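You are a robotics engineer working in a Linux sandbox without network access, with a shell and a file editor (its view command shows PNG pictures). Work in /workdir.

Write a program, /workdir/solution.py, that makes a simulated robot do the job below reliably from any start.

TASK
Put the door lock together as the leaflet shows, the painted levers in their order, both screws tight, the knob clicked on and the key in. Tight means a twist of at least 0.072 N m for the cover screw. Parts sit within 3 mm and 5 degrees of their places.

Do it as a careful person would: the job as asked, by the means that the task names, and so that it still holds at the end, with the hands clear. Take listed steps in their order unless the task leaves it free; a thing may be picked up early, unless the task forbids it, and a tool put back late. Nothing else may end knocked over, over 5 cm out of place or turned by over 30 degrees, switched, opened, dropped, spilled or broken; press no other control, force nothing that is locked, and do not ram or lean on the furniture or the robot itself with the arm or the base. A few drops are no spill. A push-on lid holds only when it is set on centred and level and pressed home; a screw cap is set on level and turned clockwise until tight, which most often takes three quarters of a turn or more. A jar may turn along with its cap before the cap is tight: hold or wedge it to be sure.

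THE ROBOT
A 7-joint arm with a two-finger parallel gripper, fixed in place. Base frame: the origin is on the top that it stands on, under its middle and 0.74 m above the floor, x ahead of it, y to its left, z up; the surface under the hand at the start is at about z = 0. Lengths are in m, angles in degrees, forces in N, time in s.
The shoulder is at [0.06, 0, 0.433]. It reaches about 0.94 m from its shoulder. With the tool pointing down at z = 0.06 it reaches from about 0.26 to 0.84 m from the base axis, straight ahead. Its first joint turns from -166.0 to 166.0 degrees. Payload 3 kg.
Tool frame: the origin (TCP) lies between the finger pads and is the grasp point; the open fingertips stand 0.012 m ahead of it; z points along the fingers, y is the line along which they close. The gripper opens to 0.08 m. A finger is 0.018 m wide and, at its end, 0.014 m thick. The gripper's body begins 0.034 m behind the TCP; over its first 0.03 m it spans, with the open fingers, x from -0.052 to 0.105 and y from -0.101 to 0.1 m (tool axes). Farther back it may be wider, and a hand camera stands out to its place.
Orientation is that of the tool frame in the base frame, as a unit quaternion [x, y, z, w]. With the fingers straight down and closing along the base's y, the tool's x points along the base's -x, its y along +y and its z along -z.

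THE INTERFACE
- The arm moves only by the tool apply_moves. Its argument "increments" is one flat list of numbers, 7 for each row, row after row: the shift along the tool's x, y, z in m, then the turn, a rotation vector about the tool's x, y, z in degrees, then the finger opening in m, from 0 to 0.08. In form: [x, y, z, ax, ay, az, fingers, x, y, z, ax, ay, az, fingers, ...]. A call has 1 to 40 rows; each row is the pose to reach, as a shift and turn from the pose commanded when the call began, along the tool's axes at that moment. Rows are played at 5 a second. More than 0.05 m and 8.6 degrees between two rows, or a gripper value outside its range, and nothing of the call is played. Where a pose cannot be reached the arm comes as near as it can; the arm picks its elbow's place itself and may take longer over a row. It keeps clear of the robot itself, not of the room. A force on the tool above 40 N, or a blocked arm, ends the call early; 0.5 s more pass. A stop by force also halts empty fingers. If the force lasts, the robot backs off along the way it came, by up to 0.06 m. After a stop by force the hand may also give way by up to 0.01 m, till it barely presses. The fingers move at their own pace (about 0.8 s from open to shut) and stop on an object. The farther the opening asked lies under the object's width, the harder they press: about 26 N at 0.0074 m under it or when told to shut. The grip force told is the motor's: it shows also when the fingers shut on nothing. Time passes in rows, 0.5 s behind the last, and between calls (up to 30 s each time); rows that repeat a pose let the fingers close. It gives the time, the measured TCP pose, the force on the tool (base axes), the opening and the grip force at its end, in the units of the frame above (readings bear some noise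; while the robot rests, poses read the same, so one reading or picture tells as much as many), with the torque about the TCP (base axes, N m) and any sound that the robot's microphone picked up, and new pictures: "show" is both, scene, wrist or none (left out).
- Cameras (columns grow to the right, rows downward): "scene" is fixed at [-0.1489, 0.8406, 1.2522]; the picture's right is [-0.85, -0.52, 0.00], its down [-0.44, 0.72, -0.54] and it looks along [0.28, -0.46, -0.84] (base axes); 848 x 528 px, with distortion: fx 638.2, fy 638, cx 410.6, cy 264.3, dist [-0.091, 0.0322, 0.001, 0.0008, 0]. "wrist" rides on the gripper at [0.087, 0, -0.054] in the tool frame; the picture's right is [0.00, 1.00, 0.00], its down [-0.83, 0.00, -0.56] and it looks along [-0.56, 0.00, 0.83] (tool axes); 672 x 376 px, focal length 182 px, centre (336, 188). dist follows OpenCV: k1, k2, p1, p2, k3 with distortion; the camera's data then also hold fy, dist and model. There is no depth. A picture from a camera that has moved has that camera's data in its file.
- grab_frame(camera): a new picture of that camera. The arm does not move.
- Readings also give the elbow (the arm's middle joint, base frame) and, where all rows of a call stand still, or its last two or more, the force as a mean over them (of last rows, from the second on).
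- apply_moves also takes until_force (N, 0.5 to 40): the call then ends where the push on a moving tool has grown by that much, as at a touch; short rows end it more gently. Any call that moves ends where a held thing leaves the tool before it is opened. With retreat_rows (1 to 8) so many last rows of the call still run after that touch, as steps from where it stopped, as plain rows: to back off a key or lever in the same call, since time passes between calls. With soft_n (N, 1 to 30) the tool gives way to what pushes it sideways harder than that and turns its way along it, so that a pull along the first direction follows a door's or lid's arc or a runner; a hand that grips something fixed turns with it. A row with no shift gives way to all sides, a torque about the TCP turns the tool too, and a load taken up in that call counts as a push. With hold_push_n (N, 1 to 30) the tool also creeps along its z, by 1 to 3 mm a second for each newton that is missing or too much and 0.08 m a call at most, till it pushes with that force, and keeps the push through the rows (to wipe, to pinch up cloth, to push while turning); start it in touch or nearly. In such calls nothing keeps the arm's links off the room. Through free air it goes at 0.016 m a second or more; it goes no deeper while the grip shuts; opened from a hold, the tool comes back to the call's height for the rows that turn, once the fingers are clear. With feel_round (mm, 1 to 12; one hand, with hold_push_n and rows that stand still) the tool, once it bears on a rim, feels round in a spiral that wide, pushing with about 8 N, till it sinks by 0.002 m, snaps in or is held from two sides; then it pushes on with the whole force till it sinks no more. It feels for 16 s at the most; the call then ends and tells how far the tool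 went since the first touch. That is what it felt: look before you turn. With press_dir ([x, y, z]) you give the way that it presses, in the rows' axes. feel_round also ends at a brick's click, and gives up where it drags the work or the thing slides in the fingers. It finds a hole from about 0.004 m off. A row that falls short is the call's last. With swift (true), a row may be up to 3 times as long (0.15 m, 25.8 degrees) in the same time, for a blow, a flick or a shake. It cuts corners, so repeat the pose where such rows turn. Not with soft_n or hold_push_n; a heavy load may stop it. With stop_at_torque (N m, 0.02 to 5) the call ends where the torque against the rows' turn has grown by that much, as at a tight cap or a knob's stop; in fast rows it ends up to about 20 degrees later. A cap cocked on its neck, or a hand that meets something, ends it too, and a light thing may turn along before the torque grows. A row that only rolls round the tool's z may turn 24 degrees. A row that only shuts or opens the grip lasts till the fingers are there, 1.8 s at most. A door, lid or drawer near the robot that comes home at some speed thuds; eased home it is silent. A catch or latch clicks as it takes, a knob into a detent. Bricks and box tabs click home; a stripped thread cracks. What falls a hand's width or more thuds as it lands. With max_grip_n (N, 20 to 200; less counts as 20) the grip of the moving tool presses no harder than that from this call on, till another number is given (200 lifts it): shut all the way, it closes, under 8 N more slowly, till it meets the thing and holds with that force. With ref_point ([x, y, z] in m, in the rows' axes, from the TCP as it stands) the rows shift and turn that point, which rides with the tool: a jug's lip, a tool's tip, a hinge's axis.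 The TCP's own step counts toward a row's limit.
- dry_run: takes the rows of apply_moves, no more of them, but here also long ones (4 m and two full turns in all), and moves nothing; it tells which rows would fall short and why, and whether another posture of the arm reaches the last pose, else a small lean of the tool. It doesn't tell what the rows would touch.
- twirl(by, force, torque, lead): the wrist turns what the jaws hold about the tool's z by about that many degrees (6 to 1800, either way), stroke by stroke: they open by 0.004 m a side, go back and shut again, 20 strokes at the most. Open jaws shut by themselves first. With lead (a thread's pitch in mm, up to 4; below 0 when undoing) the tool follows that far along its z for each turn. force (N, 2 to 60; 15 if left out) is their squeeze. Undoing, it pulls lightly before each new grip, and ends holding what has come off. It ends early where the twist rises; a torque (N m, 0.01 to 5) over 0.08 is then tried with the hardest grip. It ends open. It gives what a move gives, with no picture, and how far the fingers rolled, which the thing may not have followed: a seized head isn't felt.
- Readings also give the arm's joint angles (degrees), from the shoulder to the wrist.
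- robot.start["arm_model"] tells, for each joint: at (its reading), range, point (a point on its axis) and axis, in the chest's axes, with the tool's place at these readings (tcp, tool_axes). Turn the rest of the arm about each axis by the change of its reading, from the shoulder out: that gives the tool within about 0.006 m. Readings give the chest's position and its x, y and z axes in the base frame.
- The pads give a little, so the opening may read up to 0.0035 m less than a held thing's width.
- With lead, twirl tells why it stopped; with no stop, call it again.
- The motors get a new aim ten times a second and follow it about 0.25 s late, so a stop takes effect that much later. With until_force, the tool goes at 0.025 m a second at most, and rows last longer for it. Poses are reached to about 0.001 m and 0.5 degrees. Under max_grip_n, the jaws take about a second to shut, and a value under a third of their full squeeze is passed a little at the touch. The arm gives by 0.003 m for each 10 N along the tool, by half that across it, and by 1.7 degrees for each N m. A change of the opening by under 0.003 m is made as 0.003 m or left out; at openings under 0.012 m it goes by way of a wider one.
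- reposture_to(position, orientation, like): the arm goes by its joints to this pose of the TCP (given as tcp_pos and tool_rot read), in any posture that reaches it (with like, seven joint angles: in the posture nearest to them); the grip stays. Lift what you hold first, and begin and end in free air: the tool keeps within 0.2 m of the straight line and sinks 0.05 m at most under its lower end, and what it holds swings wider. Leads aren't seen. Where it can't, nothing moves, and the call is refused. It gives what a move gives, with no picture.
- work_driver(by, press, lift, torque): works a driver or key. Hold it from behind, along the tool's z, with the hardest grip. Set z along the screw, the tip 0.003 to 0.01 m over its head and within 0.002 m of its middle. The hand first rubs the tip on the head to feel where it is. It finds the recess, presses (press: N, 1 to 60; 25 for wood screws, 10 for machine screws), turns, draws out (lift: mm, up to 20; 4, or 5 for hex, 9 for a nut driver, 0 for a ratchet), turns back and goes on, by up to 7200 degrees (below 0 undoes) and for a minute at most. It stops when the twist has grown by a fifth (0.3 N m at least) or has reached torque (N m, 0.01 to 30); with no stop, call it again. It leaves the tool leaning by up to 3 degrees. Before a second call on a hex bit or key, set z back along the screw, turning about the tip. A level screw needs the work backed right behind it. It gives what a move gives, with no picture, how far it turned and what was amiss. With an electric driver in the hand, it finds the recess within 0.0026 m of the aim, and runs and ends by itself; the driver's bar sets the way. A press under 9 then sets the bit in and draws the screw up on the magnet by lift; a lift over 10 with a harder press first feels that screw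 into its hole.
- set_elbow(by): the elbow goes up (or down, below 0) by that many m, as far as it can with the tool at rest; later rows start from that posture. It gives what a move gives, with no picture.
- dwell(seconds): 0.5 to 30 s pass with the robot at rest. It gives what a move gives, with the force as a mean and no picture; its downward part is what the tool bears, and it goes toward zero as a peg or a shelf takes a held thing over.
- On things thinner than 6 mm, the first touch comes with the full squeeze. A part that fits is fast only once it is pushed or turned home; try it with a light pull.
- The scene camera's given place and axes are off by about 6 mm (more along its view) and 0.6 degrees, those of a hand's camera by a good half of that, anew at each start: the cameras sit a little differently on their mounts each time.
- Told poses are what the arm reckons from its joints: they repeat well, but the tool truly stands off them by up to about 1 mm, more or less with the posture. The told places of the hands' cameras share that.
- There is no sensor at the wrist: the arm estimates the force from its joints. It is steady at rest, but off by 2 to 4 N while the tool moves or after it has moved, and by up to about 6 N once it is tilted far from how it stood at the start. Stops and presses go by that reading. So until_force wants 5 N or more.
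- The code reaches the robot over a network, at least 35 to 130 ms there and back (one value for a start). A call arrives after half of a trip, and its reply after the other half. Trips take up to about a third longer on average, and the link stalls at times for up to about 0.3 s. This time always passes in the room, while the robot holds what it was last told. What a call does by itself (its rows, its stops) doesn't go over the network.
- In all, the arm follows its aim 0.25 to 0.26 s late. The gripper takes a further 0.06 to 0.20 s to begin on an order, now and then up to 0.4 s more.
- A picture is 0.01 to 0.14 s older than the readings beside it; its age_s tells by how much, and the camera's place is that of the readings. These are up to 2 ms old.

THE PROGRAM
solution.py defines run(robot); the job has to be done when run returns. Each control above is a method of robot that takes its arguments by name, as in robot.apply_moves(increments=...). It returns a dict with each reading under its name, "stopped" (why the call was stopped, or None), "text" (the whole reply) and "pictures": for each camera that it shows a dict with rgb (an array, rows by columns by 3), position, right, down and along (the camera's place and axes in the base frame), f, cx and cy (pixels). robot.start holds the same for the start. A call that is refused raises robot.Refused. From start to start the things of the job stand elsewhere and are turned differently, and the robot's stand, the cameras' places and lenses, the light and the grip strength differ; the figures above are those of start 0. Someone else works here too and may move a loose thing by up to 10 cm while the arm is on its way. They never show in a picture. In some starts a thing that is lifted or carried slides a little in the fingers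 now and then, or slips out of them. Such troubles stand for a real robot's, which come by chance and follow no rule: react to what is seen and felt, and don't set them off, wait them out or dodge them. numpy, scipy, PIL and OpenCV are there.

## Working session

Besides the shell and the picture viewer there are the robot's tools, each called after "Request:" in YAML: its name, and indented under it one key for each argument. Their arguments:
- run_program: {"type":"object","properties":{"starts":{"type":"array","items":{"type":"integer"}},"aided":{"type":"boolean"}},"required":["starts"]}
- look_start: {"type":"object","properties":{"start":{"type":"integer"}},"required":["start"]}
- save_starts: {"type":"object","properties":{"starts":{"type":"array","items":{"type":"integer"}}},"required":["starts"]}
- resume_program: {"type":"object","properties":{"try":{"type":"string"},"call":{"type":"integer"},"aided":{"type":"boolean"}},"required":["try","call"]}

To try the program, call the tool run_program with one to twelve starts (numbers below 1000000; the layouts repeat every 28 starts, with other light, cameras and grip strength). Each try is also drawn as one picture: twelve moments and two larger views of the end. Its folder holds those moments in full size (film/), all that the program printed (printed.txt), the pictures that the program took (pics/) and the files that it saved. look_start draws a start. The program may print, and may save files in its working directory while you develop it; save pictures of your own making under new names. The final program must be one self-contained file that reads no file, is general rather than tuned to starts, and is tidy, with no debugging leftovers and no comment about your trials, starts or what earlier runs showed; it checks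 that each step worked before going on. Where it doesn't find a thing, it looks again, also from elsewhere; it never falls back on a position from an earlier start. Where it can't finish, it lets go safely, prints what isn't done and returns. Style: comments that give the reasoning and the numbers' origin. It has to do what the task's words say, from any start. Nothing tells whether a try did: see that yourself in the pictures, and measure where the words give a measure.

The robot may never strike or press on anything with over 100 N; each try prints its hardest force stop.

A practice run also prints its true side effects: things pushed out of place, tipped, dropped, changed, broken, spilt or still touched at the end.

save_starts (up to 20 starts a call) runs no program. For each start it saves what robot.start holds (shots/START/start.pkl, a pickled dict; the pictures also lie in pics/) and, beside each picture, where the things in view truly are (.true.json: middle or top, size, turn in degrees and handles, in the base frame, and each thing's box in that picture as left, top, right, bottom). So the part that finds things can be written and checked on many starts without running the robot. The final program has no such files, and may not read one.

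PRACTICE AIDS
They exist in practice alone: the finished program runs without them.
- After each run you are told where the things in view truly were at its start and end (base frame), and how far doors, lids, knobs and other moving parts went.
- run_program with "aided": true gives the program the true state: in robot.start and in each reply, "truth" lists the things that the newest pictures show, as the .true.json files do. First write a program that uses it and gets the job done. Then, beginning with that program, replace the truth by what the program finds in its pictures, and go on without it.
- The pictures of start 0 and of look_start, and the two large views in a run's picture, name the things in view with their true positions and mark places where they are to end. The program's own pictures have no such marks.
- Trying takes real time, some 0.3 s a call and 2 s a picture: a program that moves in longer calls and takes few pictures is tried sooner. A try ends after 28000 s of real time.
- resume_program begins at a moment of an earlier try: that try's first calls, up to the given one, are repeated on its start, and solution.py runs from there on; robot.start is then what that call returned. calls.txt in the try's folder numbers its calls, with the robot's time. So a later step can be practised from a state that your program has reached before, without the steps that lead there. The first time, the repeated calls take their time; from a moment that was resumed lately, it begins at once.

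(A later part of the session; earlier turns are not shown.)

```bash
cd /workdir; cat src/a_geometry.py src/b_kinematics.py src/c_shapes.py
```

```text
from collections import namedtuple
from functools import lru_cache
from itertools import islice, product
from operator import itemgetter

import cv2
import numpy as np
from scipy.spatial import ConvexHull
from scipy.spatial.transform import Rotation

MM = 1e-3
X, Y, Z = np.eye(3)
first = itemgetter(0)


# ----------------------------------------------------------------------------
# Poses (4 x 4 matrices; metres and degrees)
# ----------------------------------------------------------------------------

def rot(axis, degrees):
    """Rotation(s) about the x, y or z axis (0, 1, 2)."""
    a = np.radians(np.asarray(degrees, float))
    i, j = (axis + 1) % 3, (axis + 2) % 3
    R = np.zeros(a.shape + (3, 3))
    R[..., axis, axis] = 1
    R[..., i, i] = R[..., j, j] = np.cos(a)
    R[..., j, i] = np.sin(a)
    R[..., i, j] = -np.sin(a)
    return R


def turn(vector):
    """Rotation(s) from rotation vectors in degrees."""
    return Rotation.from_rotvec(vector, degrees=True).as_matrix()


def turn_of(R):
    """Rotation vector(s) in degrees."""
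    return Rotation.from_matrix(R[..., :3, :3]).as_rotvec(degrees=True)


def pose(position=(0, 0, 0), R=np.eye(3)):
    position = np.asarray(position, float)
    T = np.zeros(np.broadcast_shapes(position.shape[:-1], R.shape[:-2]) + (4, 4))
    T[..., :3, :3], T[..., :3, 3], T[..., 3, 3] = R, position, 1
    return T


def at(x=0, y=0, z=0, yaw=0):
    """A level pose given in millimetres."""
    return pose(np.array([x, y, z]) * MM, rot(2, yaw))


def raised(T, height):
    """A pose so many mm higher; a stack of poses for several heights."""
    return pose(np.multiply.outer(height, Z) * MM) @ T


def inv(T):
    return np.linalg.inv(T)


def carry(T, points):
    """Points (n x 3) carried by one pose or a stack of poses."""
    return points @ np.swapaxes(T[..., :3, :3], -1, -2) + T[..., None, :3, 3]


def spot(T, point):
    """One point carried by a pose."""
    return T[..., :3, :3] @ point + T[..., :3, 3]


def length(v):
    return np.sqrt(np.einsum('...i,...i->...', v, v))


def unit(v):
    return v / np.maximum(length(v), 1e-12)[..., None]


def wrap(degrees, period=360):
    return (degrees + period / 2) % period - period / 2


def yaw_of(T):
    return np.degrees(np.arctan2(T[..., 1, 0], T[..., 0, 0]))


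def tilt_of(T):
    return np.degrees(np.arccos(np.clip(T[..., 2, 2], -1, 1)))


def between(A, B, fractions):
    """Poses on the straight way from A to B."""
    f = np.asarray(fractions, float)[:, None]
    D = inv(A) @ B
    return A @ pose(f * D[:3, 3], turn(f * turn_of(D)))


def along(corners, step):
    """Poses at most a step apart on the straight ways from corner to corner."""
    legs = [between(A, B, np.linspace(0, 1, int(length((B - A)[:3, 3]) / step) + 2)[1:])
            for A, B in zip(corners, corners[1:])]
    return np.concatenate([[corners[0]], *legs])


def grid(*axes):
    """Every combination of the given values, one per row."""
    return np.stack(np.meshgrid(*axes, indexing='ij'), -1).reshape(-1, len(axes)).astype(float)


def nudge(motion):
    """Small motion(s), in mm and degrees, as pose(s)."""
    return pose(motion[..., :3] * MM, turn(motion[..., 3:]))


Block = namedtuple('Block', 'T half round bounds')


def block(T, low, high, round_=False):
    """An obstacle: the box, or upright cylinder, between two corners (mm) in frame T."""
    T, half = T @ pose(np.add(low, high) * MM / 2), np.subtract(high, low) * MM / 2
    extent = np.abs(T[:3, :3]) @ half
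    return Block(T, half, round_, (T[:3, 3] - extent).tolist() + (T[:3, 3] + extent).tolist())


def slab(height):
    return block(np.eye(4), (-3000, -3000, -200), (3000, 3000, height))


def around(point, radius):
    """The area within so many mm of a point."""
    return block(pose(point * [1, 1, 0]), (-radius, -radius, -100), (radius, radius, 400), True)


def nearby(blocks, points, margin):
    (x0, y0, z0), (x1, y1, z1) = (points.min(0) - margin).tolist(), (points.max(0) + margin).tolist()
    return [b for b in blocks if b.bounds[0] < x1 and b.bounds[1] < y1 and b.bounds[2] < z1
            and b.bounds[3] > x0 and b.bounds[4] > y0 and b.bounds[5] > z0]


def gap(points, radii, blocks, horizon=0.04):
    """Least distance (up to the horizon) between spheres (... x n x 3) and blocks; negative where they overlap."""
    best = np.full(points.shape[:-2], horizon)
    if not points.size:
        return best
    flat = np.ascontiguousarray(points.reshape(-1, 3).T, np.float32)
    for T, half, round_, _ in nearby(blocks, flat.T, horizon + np.max(radii)):
        R = T[:3, :3].T.astype(np.float32)
        d = np.abs(R @ flat - (R @ T[:3, 3:]).astype(np.float32))
        if round_:
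            d[0], d[1] = np.sqrt(d[0] * d[0] + d[1] * d[1]), -1
        d -= half[:, None].astype(np.float32)
        outside = np.maximum(d, 0)
        d = np.sqrt((outside * outside).sum(0)) + np.minimum(d.max(0), 0)
        best = np.minimum(best, (d.reshape(points.shape[:-1]) - radii).min(-1))
    return best


def shadowed(eye, points, blocks):
    """Which points (n x 3) the blocks hide from an eye."""
    hidden = np.zeros(len(points), bool)
    for T, half, *_ in nearby(blocks, np.r_[points, [eye]], 0):
        origin, rays = (eye - T[:3, 3]) @ T[:3, :3], T[:3, :3].T @ (points - eye).T + 1e-12
        a, b = (-half - origin)[:, None] / rays, (half - origin)[:, None] / rays
        hidden |= np.maximum(np.minimum(a, b).max(0), 0) < np.minimum(np.maximum(a, b).min(0), 1)
    return hidden
# ----------------------------------------------------------------------------
# The arm's kinematics and outline
# ----------------------------------------------------------------------------

# Link lengths and joint ranges as robot.start["arm_model"] gives them, written
# for the posture in which all readings are zero (the arm points straight up).
SHOULDER = np.array([0.06, 0.0, 0.433])
UPPER_ARM = np.array([0.0825, 0.0, 0.316])
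FOREARM = np.array([-0.0825, 0.0, 0.384])
WRIST_TO_TCP = np.array([-0.088, 0.0, 0.207])
RANGES = np.array([[-164, 164], [-99, 99], [-164, 164], [6, 174], [-164, 164], [-33, 120], [-209, 119]], float)
FINGERS_DOWN = np.diag([-1.0, 1.0, -1.0])
FINGERTIP = 12 * MM

# The robot's own stand: its plate (which overhangs the bench), the foot under
# it, the base, and the column of the first joint.
STAND = [block(np.eye(4), *corners) for corners in (
    ((-200, -200, 70), (160, 200, 100)), ((-115, -115, 0), (115, 115, 70), True),
    ((-100, -98, 100), (135, 98, 240)), ((-5, -65, 240), (125, 65, 500)),
    ((-200, -200, 100), (-110, 200, 1500)))]


def links(q):
    """Frames of the upper arm, the forearm, the wrist and the tool for joint angles (... x 7)."""
    q = np.asarray(q, float)
    R3 = rot(2, q[..., 0]) @ rot(1, q[..., 1]) @ rot(2, q[..., 2])
    R4 = R3 @ rot(1, q[..., 3])
    R5 = R4 @ rot(2, q[..., 4])
    R6 = R5 @ rot(1, q[..., 5])
    wrist = SHOULDER + R3 @ UPPER_ARM + R4 @ FOREARM
    return (pose(SHOULDER, R3), pose(wrist, R5), pose(wrist, R6),
            pose(wrist + R6 @ WRIST_TO_TCP, R6 @ rot(2, q[..., 6])))


def tool_pose(q):
    return links(q)[3]


def slack(q):
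    """Degrees left to the nearest end of a joint's range."""
    return np.minimum(q - RANGES[:, 0], RANGES[:, 1] - q).min(-1)


def postures(T, step=8.0):
    """All postures that reach a tool pose, in closed form for a series of last joint angles."""
    q7 = np.arange(RANGES[6, 0] + 4, RANGES[6, 1], step)
    R6 = T[:3, :3] @ rot(2, -q7)
    reach = T[:3, 3] - R6 @ WRIST_TO_TCP - SHOULDER
    a, b = length(UPPER_ARM), length(FOREARM)
    found = []
    with np.errstate(invalid='ignore', divide='ignore'):
        bend = np.arccos((length(reach) ** 2 - a * a - b * b) / (2 * a * b))
        q4 = np.degrees(bend + np.arctan2(*UPPER_ARM[::2]) - np.arctan2(*FOREARM[::2]))
        u = rot(1, -q4) @ UPPER_ARM + FOREARM
        w = np.einsum('nji,nj->ni', R6, reach)
        roll = np.degrees(np.arcsin(-w[:, 1] / u[:, 0]))
        for q5 in (roll, wrap(180 - roll)):
            q6 = wrap(np.degrees(np.arctan2(u[:, 0] * np.cos(np.radians(q5)), u[:, 2]) - np.arctan2(w[:, 0], w[:, 2])))
            M = R6 @ rot(1, -q6) @ rot(2, -q5) @ rot(1, -q4)
            for s in (1, -1):
                q1 = np.degrees(np.arctan2(s * M[:, 1, 2], s * M[:, 0, 2]))
                q3 = np.degrees(np.arctan2(s * M[:, 2, 1], -s * M[:, 2, 0]))
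                found.append(np.stack([q1, s * tilt_of(M), q3, q4, q5, q6, q7], 1))
    q = np.concatenate(found)
    return q[slack(q) > 0]


def follow(q, path):
    """Postures (steps x n x 7) along tool poses, by the least joint motion, as the controller moves."""
    q, out = np.array(q, float), []
    for T in path:
        for _ in range(2):
            upper, fore, wrist, tool = links(q)
            axes = np.stack([np.broadcast_to(Z, (len(q), 3)), rot(2, q[:, 0]) @ Y, upper[:, :3, 2], upper[:, :3, 1],
                             fore[:, :3, 2], fore[:, :3, 1], tool[:, :3, 2]], 1)
            pivots = np.stack([upper[:, :3, 3]] * 3 + [spot(upper, UPPER_ARM)] + [wrist[:, :3, 3]] * 2
                              + [tool[:, :3, 3]], 1)
            J = np.concatenate([np.cross(axes, tool[:, None, :3, 3] - pivots), axes], 2)
            error = np.c_[T[:3, 3] - tool[:, :3, 3], np.radians(turn_of(T @ inv(tool)))]
            q = q + np.degrees(J @ np.linalg.solve(np.swapaxes(J, 1, 2) @ J + 1e-5 * np.eye(6), error[..., None]))[..., 0]
        out.append(q)
    return np.array(out)


def spheres(*groups):
    """Spheres (x, y, z, radius) from groups of coordinates in mm."""
    return np.concatenate([grid(*(np.atleast_1d(v) for v in group)) for group in groups]) * MM


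# The links and the hand as spheres, sized from pictures of the robot.
LINK_SPHERES = (
    spheres((82, [-50, 50], 316, 62)),
    spheres((0, 0, [-290, -220], 60), (0, -40, -170, 50), (0, -85, [-120, -60], 42), (0, -75, 0, 54)),
    spheres((0, 0, 0, 56), (-88, 0, [-40, 5, 50], 48)))
PALM_SPHERES = spheres(
    ([-12, 12], np.linspace(-92, 92, 14), -42, 8), (0, np.linspace(-82, 82, 7), [-62, -104], 24),
    (0, [-66, 66], -130, 30), (95, [-8, 8], -66, 21), (40, 0, -90, 12), (62, 0, -80, 12),
    (-41, [-7, 7], [-52, -72], 13))


def finger_spheres(opening):
    one = spheres(([-5.5, 0, 5.5], [4, 10.5], [8, 0], 4), ([-5, 5], 13, -11, 6), ([-5, 5], 19, -22, 7))
    one[:, 1] += opening / 2
    return np.concatenate([one, one * [1, -1, 1, 1]])


@lru_cache(None)
def finger_skin(opening, half_width=9):
    """Both fingers' outsides as small spheres, for work in tight places. Behind the pads the fingers thicken."""
    xs, rings = np.linspace(1.2 - half_width, half_width - 1.2, 6), []
    for z in (7, 3, -1, -6, -11, -16, -21, -26, -32):
        ys = np.linspace(1.2, np.interp(z, [-26, -6], [27, 14.3]) - 1.2, 5)
        rings += [(xs, ys[[0, -1]], z, 1.2), (xs[[0, -1]], ys[1:-1], z, 1.2)]
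    one = spheres((xs, np.linspace(1.2, 13.1, 5), 10.8, 1.2), *rings) + [0, opening / 2, 0, 0]
    return np.concatenate([one, one * [1, -1, 1, 1]])


def hand_spheres(opening):
    return np.concatenate([PALM_SPHERES, finger_spheres(opening)])


def clearance(q, hand, blocks):
    """Least distance of the arm and the hand's spheres to the blocks, the stand and the shoulder."""
    groups = LINK_SPHERES + (hand,)
    points = np.concatenate([carry(T, s[:, :3]) for T, s in zip(links(q), groups)], -2)
    radii = np.concatenate([s[:, 3] for s in groups])
    n = len(LINK_SPHERES[0])
    least = gap(points, radii, blocks + STAND)
    for side, drop in ((-0.065, 0), (0.065, 0), (-0.04, 0.09), (0.04, 0.09)):
        bulge = SHOULDER + rot(2, q[..., 0]) @ np.array([0, side, -drop])
        least = np.minimum(least, (length(points[..., n:, :] - bulge[..., None, :]) - radii[n:]).min(-1) - 0.06)
    return least


def plan_route(start, goal, hand, blocks, margin, rng):
    """Postures between which the joints can run straight with the margin kept (a two-tree random search).

    Near either end, which may itself be closer to something, the margin grows with the tool's way.
    """
    ends = np.array([start, goal])
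    end_room = clearance(ends, hand, blocks) - 1.5 * MM
    end_points = tool_pose(ends)[:, :3, 3]

    def free_share(a, b):
        """How much of the way from a to b is free."""
        f = np.linspace(0, 1, int(np.abs((b - a) * [1, 1, 0.7, 0.7, 0.4, 0.4, 0.25]).sum() / 2.5) + 3)
        q = a + f[:, None] * (b - a)
        away = length(tool_pose(q)[:, None, :3, 3] - end_points)
        hit = clearance(q, hand, blocks) < np.minimum(margin, (end_room + 0.15 * away).min(1))
        return f[max(hit.argmax() - 2, 0)] if hit.any() else 1.0

    if free_share(start, goal) == 1:
        return [start, goal]
    for height in end_points[:, 2].max() + np.array([0, 0.03, 0.07, 0.12, 0.18, 0.26]):
        raised = [follow([q], pose(np.linspace(0, height - z, 5)[1:, None] * Z) @ tool_pose(q))[-1, 0]
                  for q, z in zip(ends, end_points[:, 2]) if height > z + 5 * MM]
        route = [start, *raised, goal]
        if all(slack(q) > 2 for q in raised) and all(free_share(a, b) == 1 for a, b in zip(route, route[1:])):
            return route
    trees = [[[start]], [[goal]]]
    for attempt in range(300):
        grown, other = trees[attempt % 2], trees[1 - attempt % 2]
        # Samples lean back and open the elbow, which lifts the hand over the bench.
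        sample = start + rng.uniform(-0.1, 1.1) * (goal - start) + rng.normal(0, 6 + attempt / 3, 7)
        sample[1] *= rng.uniform(0, 1)
        sample[3] -= rng.uniform(0, 30)
        sample = np.clip(sample, RANGES[:, 0] + 6, RANGES[:, 1] - 6)
        branch = min(grown, key=lambda way: length(way[-1] - sample))
        share = free_share(branch[-1], sample)
        if share == 0:
            continue
        branch = branch + [branch[-1] + share * (sample - branch[-1])]
        grown.append(branch)
        meeting = min(other, key=lambda way: length(way[-1] - branch[-1]))
        if free_share(branch[-1], meeting[-1]) == 1:
            way = (branch + meeting[::-1])[::1 if attempt % 2 == 0 else -1]
            route, i = [way[0]], 0
            while i < len(way) - 1:
                i = next(j for j in range(len(way) - 1, i, -1) if j == i + 1 or free_share(way[i], way[j]) == 1)
                route.append(way[i])
            return route
    return None
# ----------------------------------------------------------------------------
# Shapes. A solid is a list of faces, a face a list of loops (its rim, then its
# holes) that run anticlockwise as seen from outside. Solids are given in mm.
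# ----------------------------------------------------------------------------

def circle(radius, x=0, y=0, sides=20):
    a = np.arange(sides) * 2 * np.pi / sides
    return np.c_[x + radius * np.cos(a), y + radius * np.sin(a)]


def rectangle(x0, x1, y0, y1):
    return np.array([[x0, y0], [x1, y0], [x1, y1], [x0, y1]], float)


def level(outline, z):
    return np.c_[outline, np.full(len(outline), float(z))]


def band(lower, upper):
    """The faces between two loops."""
    return [[quad] for quad in np.stack([lower, np.roll(lower, -1, 0), np.roll(upper, -1, 0), upper], 1)]


def prism(outline, z0, z1, holes=()):
    loops = [np.array(outline, float)] + [np.array(hole, float)[::-1] for hole in holes]
    faces = [[level(loop, z1) for loop in loops], [level(loop[::-1], z0) for loop in loops]]
    return faces + [face for loop in loops for face in band(level(loop, z0), level(loop, z1))]


def box(x0, x1, y0, y1, z0, z1):
    return prism(rectangle(x0, x1, y0, y1), z0, z1)


def loft(loops):
    return [[loops[0][::-1]], [loops[-1]]] + [face for a, b in zip(loops, loops[1:]) for face in band(a, b)]


def lathe(profile, x=0, y=0, sides=20):
    """A round solid from (radius, z) pairs, bottom first."""
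    return loft([level(circle(radius, x, y, sides), z) for radius, z in profile])


def mark(outline, z):
    """Something flat on an upper face: paint, or the mouth of a blind hole."""
    return [[level(outline, z)]]


def moved(solid, R=np.eye(3), shift=(0, 0, 0)):
    return [[loop @ R.T + shift for loop in face] for face in solid]


class Shape:
    """Solids prepared for matching with pictures: points along their edges, and what hides them."""

    def __init__(self, solids, spacing=1.5):
        triangles, normals, edges, self.boxes = [], [], {}, []
        for number, solid in enumerate(solids):
            for face in solid:
                normal = unit(np.cross(face[0], np.roll(face[0], -1, 0)).sum(0))
                for loop in face:
                    if len(solid) > 1:
                        triangles += [loop[[0, i, i + 1]] for i in range(1, len(loop) - 1)]
                        normals += [normal] * (len(loop) - 2)
                    corners = list(map(tuple, loop))
                    for a, b in zip(corners, corners[1:] + corners[:1]):
                        edges.setdefault((number, frozenset((a, b))), [a, b, normal, normal])[3] = normal
            corners = np.concatenate([face[0] for face in solid])
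            if len(solid) > 1:
                low, high = corners.min(0), corners.max(0)
                round_ = length((corners - (low + high) / 2)[:, :2]).max() < 0.51 * (high - low)[:2].min()
                self.boxes.append((low, high, round_))
        self.triangles, self.normals = np.array(triangles) * MM, np.array(normals)
        self.corners = np.unique(self.triangles.reshape(-1, 3), axis=0)
        self.low, self.high = self.corners.min(0), self.corners.max(0)
        self.middle = (self.low + self.high) / 2
        self.radius = length(self.corners - self.middle).max()

        self.edges = np.array(list(edges.values()))
        a, b, left, right = self.edges.transpose(1, 0, 2)
        count = np.maximum(np.round(length(b - a) / spacing), 1).astype(int)
        edge = np.repeat(np.arange(len(a)), count)
        share = np.concatenate([(np.arange(n) + 0.5) / n for n in count])
        points = (a[edge] + share[:, None] * (b - a)[edge]) * MM
        left, right = left[edge], right[edge]
        sharp = ((left * right).sum(1) < np.cos(np.radians(33))) | (left == right).all(1)
        # Where two solids meet flush, or one lies in the other, no edge shows.
        over_left, over_right, over_both = (self.holds(points + 0.2 * MM * d)
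                                            for d in (left - right, right - left, left + right))
        keep = ~(over_left & over_right) & ((over_left | over_right) == over_both) | (left == right).all(1)
        keep = np.where(sharp, keep, ~over_both)
        self.edge, self.share = edge[keep], share[keep]
        self.points, self.left, self.right, self.sharp = points[keep], left[keep], right[keep], sharp[keep]
        self.steps = ((b - a) / count[:, None])[self.edge] * MM

    def crossings(self, eye, points, side=1, short=0.0):
        """How often the sight line to each point enters the solids (side -1: leaves them)."""
        height = ((eye - self.triangles[:, 0]) * self.normals).sum(1)
        facing = side * height > 0
        a, b, c = (self.triangles[facing] - eye).transpose(1, 0, 2)
        rays = points - eye
        signs = [rays @ np.cross(p, q).T < 0 for p, q in ((a, b), (b, c), (c, a))]
        passed = side * (rays @ self.normals[facing].T + height[facing]) < -short
        through = passed & (signs[0] == signs[1]) & (signs[0] == signs[2])
        # The triangles of a hole run the other way round and cancel those of its face.
        return side * (2 * (through & signs[0]).sum(1) - through.sum(1))

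    def holds(self, points):
        far = np.array([0.31, 0.47, 0.83])
        return self.crossings(far, points) > self.crossings(far, points, -1)

    def hides(self, eye, points):
        return self.crossings(eye, points, short=0.15 * MM) > 0

    def visible(self, eye):
        """Indices of the edge points that show from an eye (in the shape's frame)."""
        rays = eye - self.points
        left, right = (rays * self.left).sum(1) > 0, (rays * self.right).sum(1) > 0
        shown = np.flatnonzero(np.where(self.sharp, left | right, left != right))
        return shown[~self.hides(eye, self.points[shown])]

    def blocks(self, T):
        return [block(T, *bounds) for bounds in self.boxes]


SIDES = np.r_[np.eye(3), -np.eye(3)]


class Thing(Shape):
    """A shape with what the search needs: its colour, points that have it, and the ways it can lie.

    A fixture has a stance. A round thing spins about one axis; twins are the turns that leave a thing alike.
    """

    def __init__(self, colour, solids, coloured=None, stance=None, spacing=1.5, spins=None, twins=(np.eye(3),), coils=()):
        super().__init__(solids, spacing)
        rng = np.random.default_rng(0)
        inner = rng.uniform(self.low, self.high, (1500, 3))
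        self.inner = inner[self.holds(inner)]
        self.colour, self.centre, self.loose, self.spins = colour, self.inner.mean(0), stance is None, spins
        self.twins = pose(self.middle, np.array(twins)) @ pose(-self.middle)
        self.rests = self.stable_rests(rng) if self.loose else np.array([stance])
        self.tops = np.array([self.top(side, rng) if coloured is None else rng.uniform(*coloured, (48, 3)) * MM
                              for side in SIDES])

        # Edge points for the search, those first that show from most sides.
        looks = Shape([*solids, *coils], spacing) if coils else self
        shown = np.where(looks.sharp, 1, 0.3) * (0.3 if self.loose else 1e-6)
        for eye in rot(2, np.arange(10, 360, 45)) @ np.array([0.15, 0, 0.25]) + self.middle:
            shown[looks.visible(eye)] += 1
        order = np.argsort(rng.exponential(size=len(shown)) / (shown * length(looks.steps)))
        self.samples = [a[order] for a in (looks.points, unit(looks.steps), looks.left, looks.right, looks.sharp)]

    def top(self, side, rng):
        """Points on the faces that look up when that side is up."""
        a, b, c = self.triangles.transpose(1, 0, 2)
        area = length(np.cross(b - a, c - a)) * (self.normals @ side > 0.6)
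        chosen = rng.choice(len(area), 200, p=area / area.sum())
        points = np.einsum('ni,nij->nj', rng.dirichlet([1, 1, 1], 200), self.triangles[chosen])
        good = self.holds(points - 0.3 * MM * self.normals[chosen]) & ~self.hides(side + 0.01, points)
        return np.resize(points[good], (48, 3))

    def swatches(self, T, count):
        """Points to read the colour at. Upright faces of metal mirror the bench, so they lie on top."""
        return self.tops[(T[..., 2, :3] @ SIDES.T).argmax(-1), :count]

    def stable_rests(self, rng):
        """Upright for one half; for the other, on faces of the hull that the centre of mass lies over."""
        hull = ConvexHull(self.corners)
        normals, offsets = hull.equations[:, :3], hull.equations[:, 3]
        feet = self.centre - normals * (normals @ self.centre + offsets)[:, None]
        a, b, c = self.corners[hull.simplices].transpose(1, 0, 2)
        chance = length(np.cross(b - a, c - a)) * ((feet @ normals.T + offsets).max(1) < 0.01 * MM)
        return np.array([np.eye(3)] * 24 + [Rotation.align_vectors(-Z, normal)[0].as_matrix()
                                            for normal in rng.choice(normals, 24, p=chance / chance.sum())])

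    def upright_twin(self, T):
        """Of the poses that look the same, the most upright one; a round thing gets its y axis level."""
        twins = T @ (self.twins if self.spins is None else pose(R=rot(self.spins, np.arange(360))))
        return twins[(tilt_of(twins).round(1) + np.abs(twins[:, 2, 1]) * (self.spins is not None)).argmin()]

    def levelled(self, T):
        """The pose without a tilt that is too small for the pictures to tell."""
        if tilt_of(T) > min(np.degrees(1.3 * MM / self.radius), 6):
            return T
        return pose(spot(T, self.middle), rot(2, yaw_of(T))) @ pose(-self.middle)

    def foot(self, T):
        """Height of the lowest corner."""
        return (T[..., 2, :3] @ self.corners.T).min(-1) + T[..., 2, 3]
```

```bash
cd /workdir; cat src/d_parts.py src/e_view.py src/f_arm.py
```

```text
# ----------------------------------------------------------------------------
# The things of the job, measured from close pictures (mm). Each stands on z = 0
# of its frame and is turned as it sits in the case: x toward the keep, y toward
# the snib.
# ----------------------------------------------------------------------------

BOARD, FLOOR, RIM = 22, 25, 45
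SPINDLE_AXIS, KEY_AXIS, PIVOT = (14, 16), (5, -42), (-46, -14)
POSTS = ((-62, 18), (60, 16))


def ring(outer, inner, z0, z1, x=0, y=0):
    return prism(circle(outer, x, y), z0, z1, [circle(inner, x, y)])


def case_solids():
    walls = [(-80, -77, -65, 65), (-77, 80, -65, -62), (-77, 21.6, 62, 65), (42.4, 80, 62, 65),
             (77, 80, -62, -30), (77, 80, 2, 31), (77, 80, 53, 62)]
    ribs = [(-24, -12, -3.5, -0.3), (-24, -12, -27.7, -24.5), (-33.8, -30.7, -22, -6), (-33, -13, 31.6, 34.5),
            (-33, -13, 49.5, 52.4), (28, 40, 34.5, 37.5), (28, 40, 46.5, 49.5)]
    return ([box(-104.4, 127.6, -91.6, 91.6, 0, BOARD), box(-80, 80, -65, 65, BOARD, FLOOR),
             box(80, 115.5, -71.3, 71.3, BOARD, FLOOR), box(16, 48, 65, 78, BOARD, FLOOR),
             box(-46.5, -42, 34.5, 49.5, FLOOR, 39),
             ring(11, 7.3, FLOOR, 28, *SPINDLE_AXIS), ring(5.5, 3.5, FLOOR, 28, *KEY_AXIS),
             lathe([(7.5, FLOOR), (7.5, 29)], *PIVOT), lathe([(3.5, 29), (3.5, 41.8), (1.8, RIM)], *PIVOT)]
            + [box(*wall, FLOOR, RIM) for wall in walls] + [box(*rib, FLOOR, 28.8) for rib in ribs]
            + [ring(6.5, 2.8, FLOOR, RIM, *post) for post in POSTS]
            + [lathe([(3, FLOOR), (3, 38.5), (1.6, 41)], 101, y) for y in (-63, 63)]
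            + [lathe([(4.5, BOARD), (4.5, 23.5)], x, y) for x in (-94, 117.3) for y in (-81.4, 81.4)])


def lever(colour, belly):
    """A lever about its pivot hole; the five differ in how far the belly bulges."""
    outline = [(-10, -7), (-7, -10), (22.5, -10), (35, -belly), (65, -belly), (74.5, -12), (92, -12), (92, 12),
               (10, 12), (-7, 10), (-10, 7)]
    return Thing(colour, [prism(outline, 0, 2.4, [circle(4.1), rectangle(60, 68, -7.2, 7.2), rectangle(72, 80, -4.3, 4.3)]),
                          mark(rectangle(8, 56, -9.2, 11), 2.4)], ((9, -9, 2.4), (55, 9, 2.4)))


def knob_solids():
    rings = ((20, 11.6, 26), (25.9, 16.1, 30), (27, 16.5, 40.4), (24.5, 13.4, 44), (18.1, 10, 47.7))
    return [lathe([(11, 0), (11, 26)]), loft([level(circle(1) * [a, b], z) for a, b, z in rings])]


UPRIGHT, LEAFLET_LEAN = np.eye(3), rot(0, 60)
HALVES, QUARTERS, ALL_ROUND = (rot(2, np.arange(0, 360, step)) for step in (180, 90, 15))
SCREW = Thing('grey', [lathe([(2.3, 0), (2.3, 12)]), lathe([(4.3, 12), (4.3, 14.5), (3.3, 16)])],
              spacing=1, spins=2, twins=ALL_ROUND)
THINGS = {
    'stand': Thing('grey', [box(-200, 160, -200, 200, 70, 100), lathe([(115, 0), (115, 70)], sides=40)],
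                   None, UPRIGHT, 4),
    'case': Thing('grey', case_solids(), ((-75, -60, 25), (112, 60, 27)), UPRIGHT),
    'leaflet': Thing('grey', [box(-210, 210, 0, 305, -1, 0)], ((-208, 2, 0), (208, 303, 0)), LEAFLET_LEAN, 4),
    'drivers': Thing('green', [box(-95, 95, -35, 35, 0, 70), box(23, 63, -20, 20, 110, 224),
                               lathe([(14, 100), (14, 196)], -40.5, 0)], ((25, -17, 130), (60, 17, 224)), UPRIGHT, 4),
    'rack': Thing('wood', [box(-130, 130, -128, 128, 0, 6)]
                  + [box(x - 4, x + 4, -119, 119, 6, 14.8) for x in (-102, -42, 40, 100)], None, UPRIGHT, 4),
    'pin block': Thing('wood', [box(-79, 79, -20, 20, 0, 22.6)], None, UPRIGHT, 2),
    'cover': Thing('grey', [prism(rectangle(-80, 80, -65, 65), 0, 2.5,
                                  [circle(3.1, *POSTS[0]), circle(3.1, *POSTS[1]), circle(7.7, *SPINDLE_AXIS)]),
                            box(-57.2, -18.1, -33, -21, 2.5, 12.5), lathe([(13.8, 2.5), (13.8, 8.5)], 5, -46.5),
                            mark(circle(4, *KEY_AXIS), 8.5), mark(rectangle(2.4, 7.6, -55.7, -45), 8.5)]),
    'keep': Thing('grey', [box(-15.4, 15.4, -71, 71, 21.5, 24), box(12.6, 15.4, -71, 71, 0, 21.5),
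                           box(-15.4, 12.6, -71, -55, 0, 21.5), box(-15.4, 12.6, 55, 71, 0, 21.5)]),
    'red lever': lever('red', 13.4), 'blue lever': lever('blue', 15.3), 'green lever': lever('green', 14.3),
    'orange lever': lever('orange', 16.2), 'yellow lever': lever('yellow', 17.2),
    'latch bolt': Thing('grey', [box(-50.5, -43.4, -12, 10.6, 0, 15), box(-43.4, 12.7, -2, 6, 0, 13), moved(
        prism([(12.7, 0), (50.3, 0), (50.3, 2.8), (37.8, 17), (12.7, 17)], -12, 8), rot(0, 90))]),
    'deadbolt': Thing('brass', [box(-62, 26.8, -9.8, 9.8, 0, 3.1), box(26.8, 62.1, -14.8, 14.8, 0, 15.9),
                                lathe([(3, 3), (3, 15.8), (1.6, 19)], -2, 0)]),
    'knob': Thing('brass', knob_solids(), twins=HALVES),
    'rose': Thing('brass', [lathe([(20, 0), (20, 7.5), (17.3, 10)], sides=32), mark(circle(6.1), 10)],
                  spins=2, twins=ALL_ROUND),
    'snib': Thing('brass', [box(-14, 14, 2.3, 12.3, 0, 19), box(-9.3, 9.3, -3.2, 2.3, 0, 14),
                            box(-8, 8, -12.3, -3.2, 0, 14)]),
    'follower': Thing('brass', [lathe([(6.8, 0), (6.8, 3.5)]), lathe([(10, 3.5), (10, 16.5)]),
                                box(-9, -2.2, 4, 20.5, 4, 14.6),
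                                prism(circle(6.8), 16.5, 22.5, [rectangle(-4.3, 4.3, -4.3, 4.3)])]),
    'key': Thing('grey', [moved(prism(circle(13, 0, 59.7), -2.2, 2.2, [circle(5.6, 0, 62.4)]), rot(2, 90) @ rot(0, 90)),
                          lathe([(2.9, 0), (2.9, 48)]), box(-1.3, 1.3, -12.8, -2, 5, 18.2)]),
    'spindle': Thing('grey', [box(-4, 4, -4, 4, 0, 56)], twins=np.r_[QUARTERS, QUARTERS @ rot(0, 180)]),
    'spring': Thing('striped', [moved(lathe([(6.6, -17.2), (6.6, 17.2)]), rot(1, 90))], spins=0, twins=HALVES,
                    coils=[moved(lathe([(6.7, x), (6.7, x + 2)]), rot(1, 90)) for x in (-12, -1, 10)]),
    'first screw': SCREW, 'second screw': SCREW,
}
# ----------------------------------------------------------------------------
# Pictures, and fitting shapes to their edges
# ----------------------------------------------------------------------------

def camera_pose(picture):
    axes = np.array([picture['right'], picture['down'], picture['along']]).T
    return pose(picture['position'], Rotation.from_matrix(axes).as_matrix())


def sample(image, pixels):
    """Image values between the pixels, at (rows x columns x 2) places."""
    return cv2.remap(image, pixels.astype(np.float32), None, cv2.INTER_LINEAR,
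                     borderMode=cv2.BORDER_REPLICATE).astype(np.float32)


def finger_poses(tool, opening):
    return [tool @ at(yaw=yaw) @ pose(Y * opening / 2) for yaw in (0, 180)]


# The hand camera in the tool frame, as the pictures' data tell it.
TOLD_MOUNT = camera_pose({'position': (0.08667, 0, -0.053), 'right': Y, 'down': (-0.827, 0, -0.5622),
                          'along': (-0.5622, 0, 0.827)})
PAD = Shape([loft([level(rectangle(-8.8, 8.8, 1.1, 8.6), -5.8), level(rectangle(-8.8, 8.8, 1.1, 9.6), 9.2)])], 1)
FINGER_HULLS = [grid([-9, 9], [0, 14.5], [-6, 12]) * MM,
                np.r_[grid([-9, 9], [5, 14.5], [-6]), grid([-10.5, 10.5], [5, 27], [-26, -36])] * MM]


class View:
    def __init__(self, tool, mount, picture, opening):
        self.tool, self.rgb, self.opening = tool, picture['rgb'], opening
        self.f, self.centre = picture['f'], np.array([picture['cx'], picture['cy']]) - 0.5
        self.smooth = cv2.GaussianBlur(self.rgb, (0, 0), 0.5)
        self.remount(mount)

    def remount(self, mount):
        """Place the camera, and mask the fingers and the hand's body, which begins at row 324."""
        self.T, clear = self.tool @ mount, np.zeros(self.rgb.shape[:2], np.uint8)
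        clear[1:324, 1:-1] = 1
        for finger in finger_poses(self.tool, self.opening):
            for hull in FINGER_HULLS:
                cv2.fillConvexPoly(clear, cv2.convexHull(self.project(carry(finger, hull)).round().astype(np.int32)), 0)
        self.clear = cv2.erode(clear, None, iterations=2) > 0

    @property
    def eye(self):
        return self.T[:3, 3]

    def project(self, points):
        local = (points - self.eye) @ self.T[:3, :3]
        return local[..., :2] * (self.f / np.maximum(local[..., 2:], 1e-3)) + self.centre

    def shows(self, pixels):
        rows, columns = self.clear.shape
        u, v = np.moveaxis(np.clip(pixels + 0.5, 0, [columns - 1, rows - 1]).astype(int), -1, 0)
        return self.clear[v, u]

    def edge_points(self, shape, T, others=()):
        """Which of a shape's edge points this picture shows, past other things (shape, pose)."""
        shown = shape.visible(spot(inv(T), self.eye))
        shown = shown[self.shows(self.project(carry(T, shape.points[shown])))]
        for other, place in others:
            points = carry(T, shape.points[shown])
            behind = shadowed(self.eye, points, [block(place, other.low / MM, other.high / MM)])
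            if behind.any():
                behind[behind] = other.hides(spot(inv(place), self.eye), carry(inv(place), points[behind]))
                shown = shown[~behind]
        return shown

    def nearest_edges(self, pixels, normals, reach):
        """For each pixel, the way along its normal to the likeliest edge, and how plain that is (0 to 1)."""
        offsets = np.arange(-reach - 1.5, reach + 1.6, 0.5)
        line = pixels[:, None] + offsets[:, None] * normals[:, None]
        along = normals[:, None, ::-1] * [1, -1]
        colours = sum(sample(self.smooth, line + k * along) for k in (-1, 0, 1)) / 3
        slope = length(colours[:, 2:] - colours[:, :-2])
        contrast = slope / (length(colours[:, 1:-1]) + 60)
        peak = (slope[:, 1:-1] >= slope[:, :-2]) & (slope[:, 1:-1] > slope[:, 2:])
        plain = peak * np.clip((contrast[:, 1:-1] - 0.012) / 0.05, 0, None)
        best = (np.sqrt(plain) * np.exp(-(offsets[2:-2] / reach) ** 2)).argmax(1)
        n = np.arange(len(pixels))
        before, top, after = slope[n, best], slope[n, best + 1], slope[n, best + 2]
        fine = 0.25 * (after - before) / np.maximum(2 * top - before - after, 1e-3)
        return offsets[best + 2] + np.clip(fine, -0.25, 0.25), np.minimum(plain[n, best], 1)


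class Match:
    """A shape's edge points paired with the edges of one picture."""

    def __init__(self, view, shape, T, shown, reach):
        self.points = carry(T, shape.points[shown])
        pixels = view.project(self.points)
        steps = view.project(self.points + shape.steps[shown] @ T[:3, :3].T) - pixels
        normals = unit(steps)[:, ::-1] * [1, -1]
        self.errors, plain = view.nearest_edges(pixels, normals, reach)
        self.extent = np.minimum(length(steps), 3) / 2
        self.weights = self.extent * plain / (1 + (self.errors / (0.35 * reach)) ** 2) ** 2
        self.support = self.extent * plain * np.exp(-self.errors ** 2)
        self.slopes = np.stack([((view.project(self.points + 0.01 * MM * axis) - pixels) * normals).sum(1) * 100
                                for axis in np.eye(3)], 1)

    def jacobian(self, frame):
        """Pixels per mm and degree of a motion along and about the frame's axes."""
        arms = (self.points - frame[:3, 3]) / MM
        return np.c_[self.slopes @ frame[:3, :3], np.radians(np.cross(arms, self.slopes) @ frame[:3, :3])]


def fit(shape, T, views, spread, frame=None, others=(), reach=4.0):
    """Lay a shape's edges on those of the pictures; gives the pose and the share of edges found.

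    The spread (mm and degrees, along and about the frame's axes) tells how far off the first pose may be.
    """
    frame = pose(spot(T, shape.middle)) if frame is None else frame
    start, motion, stiffness, found = inv(frame) @ T, np.zeros(6), 2 / np.square(spread), 0.0
    for step, span in enumerate(np.geomspace(reach, 1.2, 9)):
        if step % 4 == 0:
            shown = [view.edge_points(shape, T, others) for view in views]
        matches = [Match(view, shape, T, points, span) for view, points in zip(views, shown) if len(points) > 3]
        H, g = np.diag(stiffness), -stiffness * motion
        for match in matches:
            J = match.jacobian(frame)
            H, g = H + J.T * match.weights @ J, g + J.T * match.weights @ match.errors
        motion += np.linalg.solve(H, g)
        T = frame @ nudge(motion) @ start
        found = sum(match.support.sum() for match in matches) / (sum(match.extent.sum() for match in matches) + 3)
    return T, found


def mount_from_pads(views):
    """The camera's mount, shifted so that the dark finger pads lie on their pictures (to about 1 mm)."""
    shifts, total = grid(*[np.arange(-10, 11)] * 3) * MM, 0
    for view in views:
        light = np.log(view.smooth.sum(-1, dtype=np.float32) + 30)
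        for T in finger_poses(view.tool, view.opening):
            rim = PAD.points[PAD.visible(spot(inv(T), view.eye))][::3] - PAD.middle
            inner, outer = (sample(light, view.project(carry(T, PAD.middle + scale * rim)
                                                       - (shifts @ view.tool[:3, :3].T)[:, None]))
                            for scale in (0.87, 1.13))
            total += np.clip(outer - inner, -0.4, 0.4).sum(1)
    return pose(shifts[total.argmax()]) @ TOLD_MOUNT


def calibrate(views, mount, case):
    """Fit the camera's mount and the case's pose together to pictures from many sides.

    The case fixes how the camera is turned, the finger pads where it sits. Each picture
    may also be shifted by a few tenths of a mm, as the arm's reckoning varies with its posture.
    """
    stiffness = 1 / np.r_[2, 2, 2, 0.5, 0.5, 0.5, 5, 5, 1, 0.1, 0.1, 2, np.full(3 * len(views), 0.35)] ** 2
    total, shape = np.zeros(len(stiffness)), THINGS['case']
    for reach in np.geomspace(5, 1.2, 12):
        H, g = np.diag(stiffness), -stiffness * total
        for view, own in zip(views, np.arange(12, len(total)).reshape(-1, 3)):
            view.remount(mount)
            T = pose(total[own] * MM) @ case
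            match = Match(view, shape, T, view.edge_points(shape, T), reach)
            terms = [(match, np.c_[-match.jacobian(view.T), match.jacobian(T), match.slopes], np.r_[:12, own])]
            for T in finger_poses(view.tool, view.opening):
                shown = PAD.visible(spot(inv(T), view.eye))
                match = Match(view, PAD, T, shown[PAD.points[shown, 1] > 1.5 * MM], min(reach, 3))
                terms.append((match, -match.jacobian(view.T), np.r_[:6]))
            for match, J, columns in terms:
                H[np.ix_(columns, columns)] += J.T * match.weights @ J
                g[columns] += J.T * match.weights @ match.errors
        step = np.linalg.solve(H, g)
        total, mount, case = total + step, mount @ nudge(step[:6]), case @ nudge(step[6:12])
    return mount, case
# ----------------------------------------------------------------------------
# Moving the arm
# ----------------------------------------------------------------------------

class Setback(Exception):
    """A step did not work out; the text says how."""


class NoWay(Setback):
    """The arm cannot get somewhere; nothing was touched."""


class NotFound(Setback):
    """A thing is nowhere to be seen."""


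class Arm:
    def __init__(self, robot):
        self.robot, self.rng, self.mount = robot, np.random.default_rng(0), TOLD_MOUNT
        self.note(robot.start)
        self.aim, self.opening = self.T, min(self.width, 0.08)
        self.load, self.refused = np.zeros((0, 4)), []

    def note(self, reply):
        self.reply, self.stopped = reply, reply.get('stopped')
        self.q, self.force = np.array(reply['joint angles']), np.array(reply['ft_force'])
        self.T = pose(reply['tcp_pos'], Rotation.from_quat(reply['tool_rot']).as_matrix())
        self.width = reply['gripper_width']

    def outline(self):
        """The hand and what it carries, as spheres."""
        return np.concatenate([hand_spheres(max(self.width, self.opening)), self.load])

    def play(self, poses, opening=None, **options):
        """One row for each pose. Rows count from the pose last commanded, so that is kept track of."""
        self.opening = self.opening if opening is None else float(np.clip(opening, 0, 0.08))
        steps = inv(self.aim) @ np.array(poses)
        rows = np.c_[steps[:, :3, 3], turn_of(steps), np.full(len(steps), self.opening)]
        self.note(self.robot.apply_moves(increments=rows.ravel().tolist(), **options))
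        yielded = self.stopped or 'hold_push_n' in options or 'soft_n' in options
        self.aim = self.T if yielded else poses[-1]

    def line(self, goal, step=0.03, still=0, **options):
        way = inv(self.aim) @ goal
        count = int(max(length(way[:3, 3]) / step, length(turn_of(way)) / 7)) + 1
        poses = list(between(self.aim, goal, np.arange(1, count + 1) / count)) + [goal] * still
        for start in range(0, len(poses), 40):
            self.play(poses[start:start + 40], **options)
            if self.stopped:
                break

    def move(self, goal, step=0.03, **options):
        """A straight move on which nothing should be met."""
        self.line(goal, step, **options)
        if self.stopped or length((self.T - goal)[:3, 3]) > 6 * MM:
            self.aim = self.T
            raise Setback(f'the hand did not arrive ({self.stopped})')

    def feel(self, goal, force=6, step=1.5 * MM):
        """A slow move that ends at a touch; tells whether there was one."""
        self.line(goal, step, until_force=force)
        return bool(self.stopped)

    def press(self, poses, force, **options):
        """Rows during which the tool keeps pushing straight down."""
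        self.play(poses, hold_push_n=force, press_dir=(-self.aim[2, :3]).tolist(), **options)

    def set_fingers(self, opening, **options):
        self.play([self.aim] * 3, opening, **options)

    def can_follow(self, poses):
        """Whether the controller, which keeps its own distance from the robot's body, would go that way."""
        steps = inv(self.aim) @ np.array(poses)
        rows = np.c_[steps[:, :3, 3], turn_of(steps), np.full(len(steps), self.opening)]
        return 'row' not in str(self.robot.dry_run(increments=rows.ravel().tolist()).get('would fall short'))

    def strain(self, q):
        """What speaks against postures: a leaning elbow, a joint near its end, a folded arm, an earlier refusal."""
        refused = sum(np.abs(q - other)[..., :6].max(-1) < 20 for other in self.refused)
        folded = np.maximum(q[..., 3] - 155, 0) * (1 + np.maximum(np.abs(q[..., 4]) - 40, 0) / 10)
        return np.abs(q[..., 2]) + 10 * np.maximum(25 - slack(q), 0) + 3 * folded + 300 * refused

    def posture_for(self, path, blocks):
        """The best posture at the end of a path from which the arm can follow it back, and its strain; or None."""
        q = postures(path[0])
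        q = q[slack(q) > 2]
        if not len(q):
            return None
        q = q[np.argsort(self.strain(q) + 0.3 * np.abs(q - self.q).sum(1))[:24]]
        q = np.concatenate([[q], *([follow(q, path[1:])] if len(path) > 1 else [])])
        room = clearance(q, PALM_SPHERES[:0], blocks).min(0)
        strain = self.strain(q).max(0) + 5 * np.maximum(30 - room / MM, 0)
        good = (room > 6 * MM) & (slack(q).min(0) > 2) & (clearance(q, PALM_SPHERES, []).min(0) > 2 * MM)
        best = np.where(good, strain + 0.3 * np.abs(q[-1] - self.q).sum(1), np.inf).argmin()
        return (q[-1, best], strain[best]) if good[best] else None

    def travel(self, goal, blocks):
        """Go to a posture by the joints, 25 mm clear of everything."""
        route = plan_route(self.q, goal, self.outline(), blocks, 25 * MM, self.rng)
        if route is None:
            self.refused.append(goal)
            raise NoWay('there is no free way for the arm')
        for a, b in zip(route, route[1:]):
            count = int(np.abs((b - a) * [1, 1, 1, 1, 1, 1, 0.3]).max() / 60) + 1
            for q in np.linspace(a, b, count + 1)[1:]:
                try:
                    self.reposture(q)
                except self.robot.Refused as refusal:
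                    self.refused.append(goal)
                    raise NoWay(f'the arm refused a move ({refusal})') from None

    def reposture(self, q):
        T = tool_pose(q)
        self.note(self.robot.reposture_to(position=T[:3, 3].tolist(), like=q.tolist(),
                                          orientation=Rotation.from_matrix(T[:3, :3]).as_quat().tolist()))
        self.aim = self.T if self.stopped else T
        if self.stopped:
            raise Setback(f'the arm was stopped on its way ({self.stopped})')

    def look(self):
        self.play([self.aim], show='wrist')
        picture = self.reply['pictures']['wrist']
        # Counting the next rows from the measured pose takes out what the arm lags behind its aim.
        self.aim = self.T = camera_pose(picture) @ inv(TOLD_MOUNT)
        return View(self.T, self.mount, picture, self.width)
```

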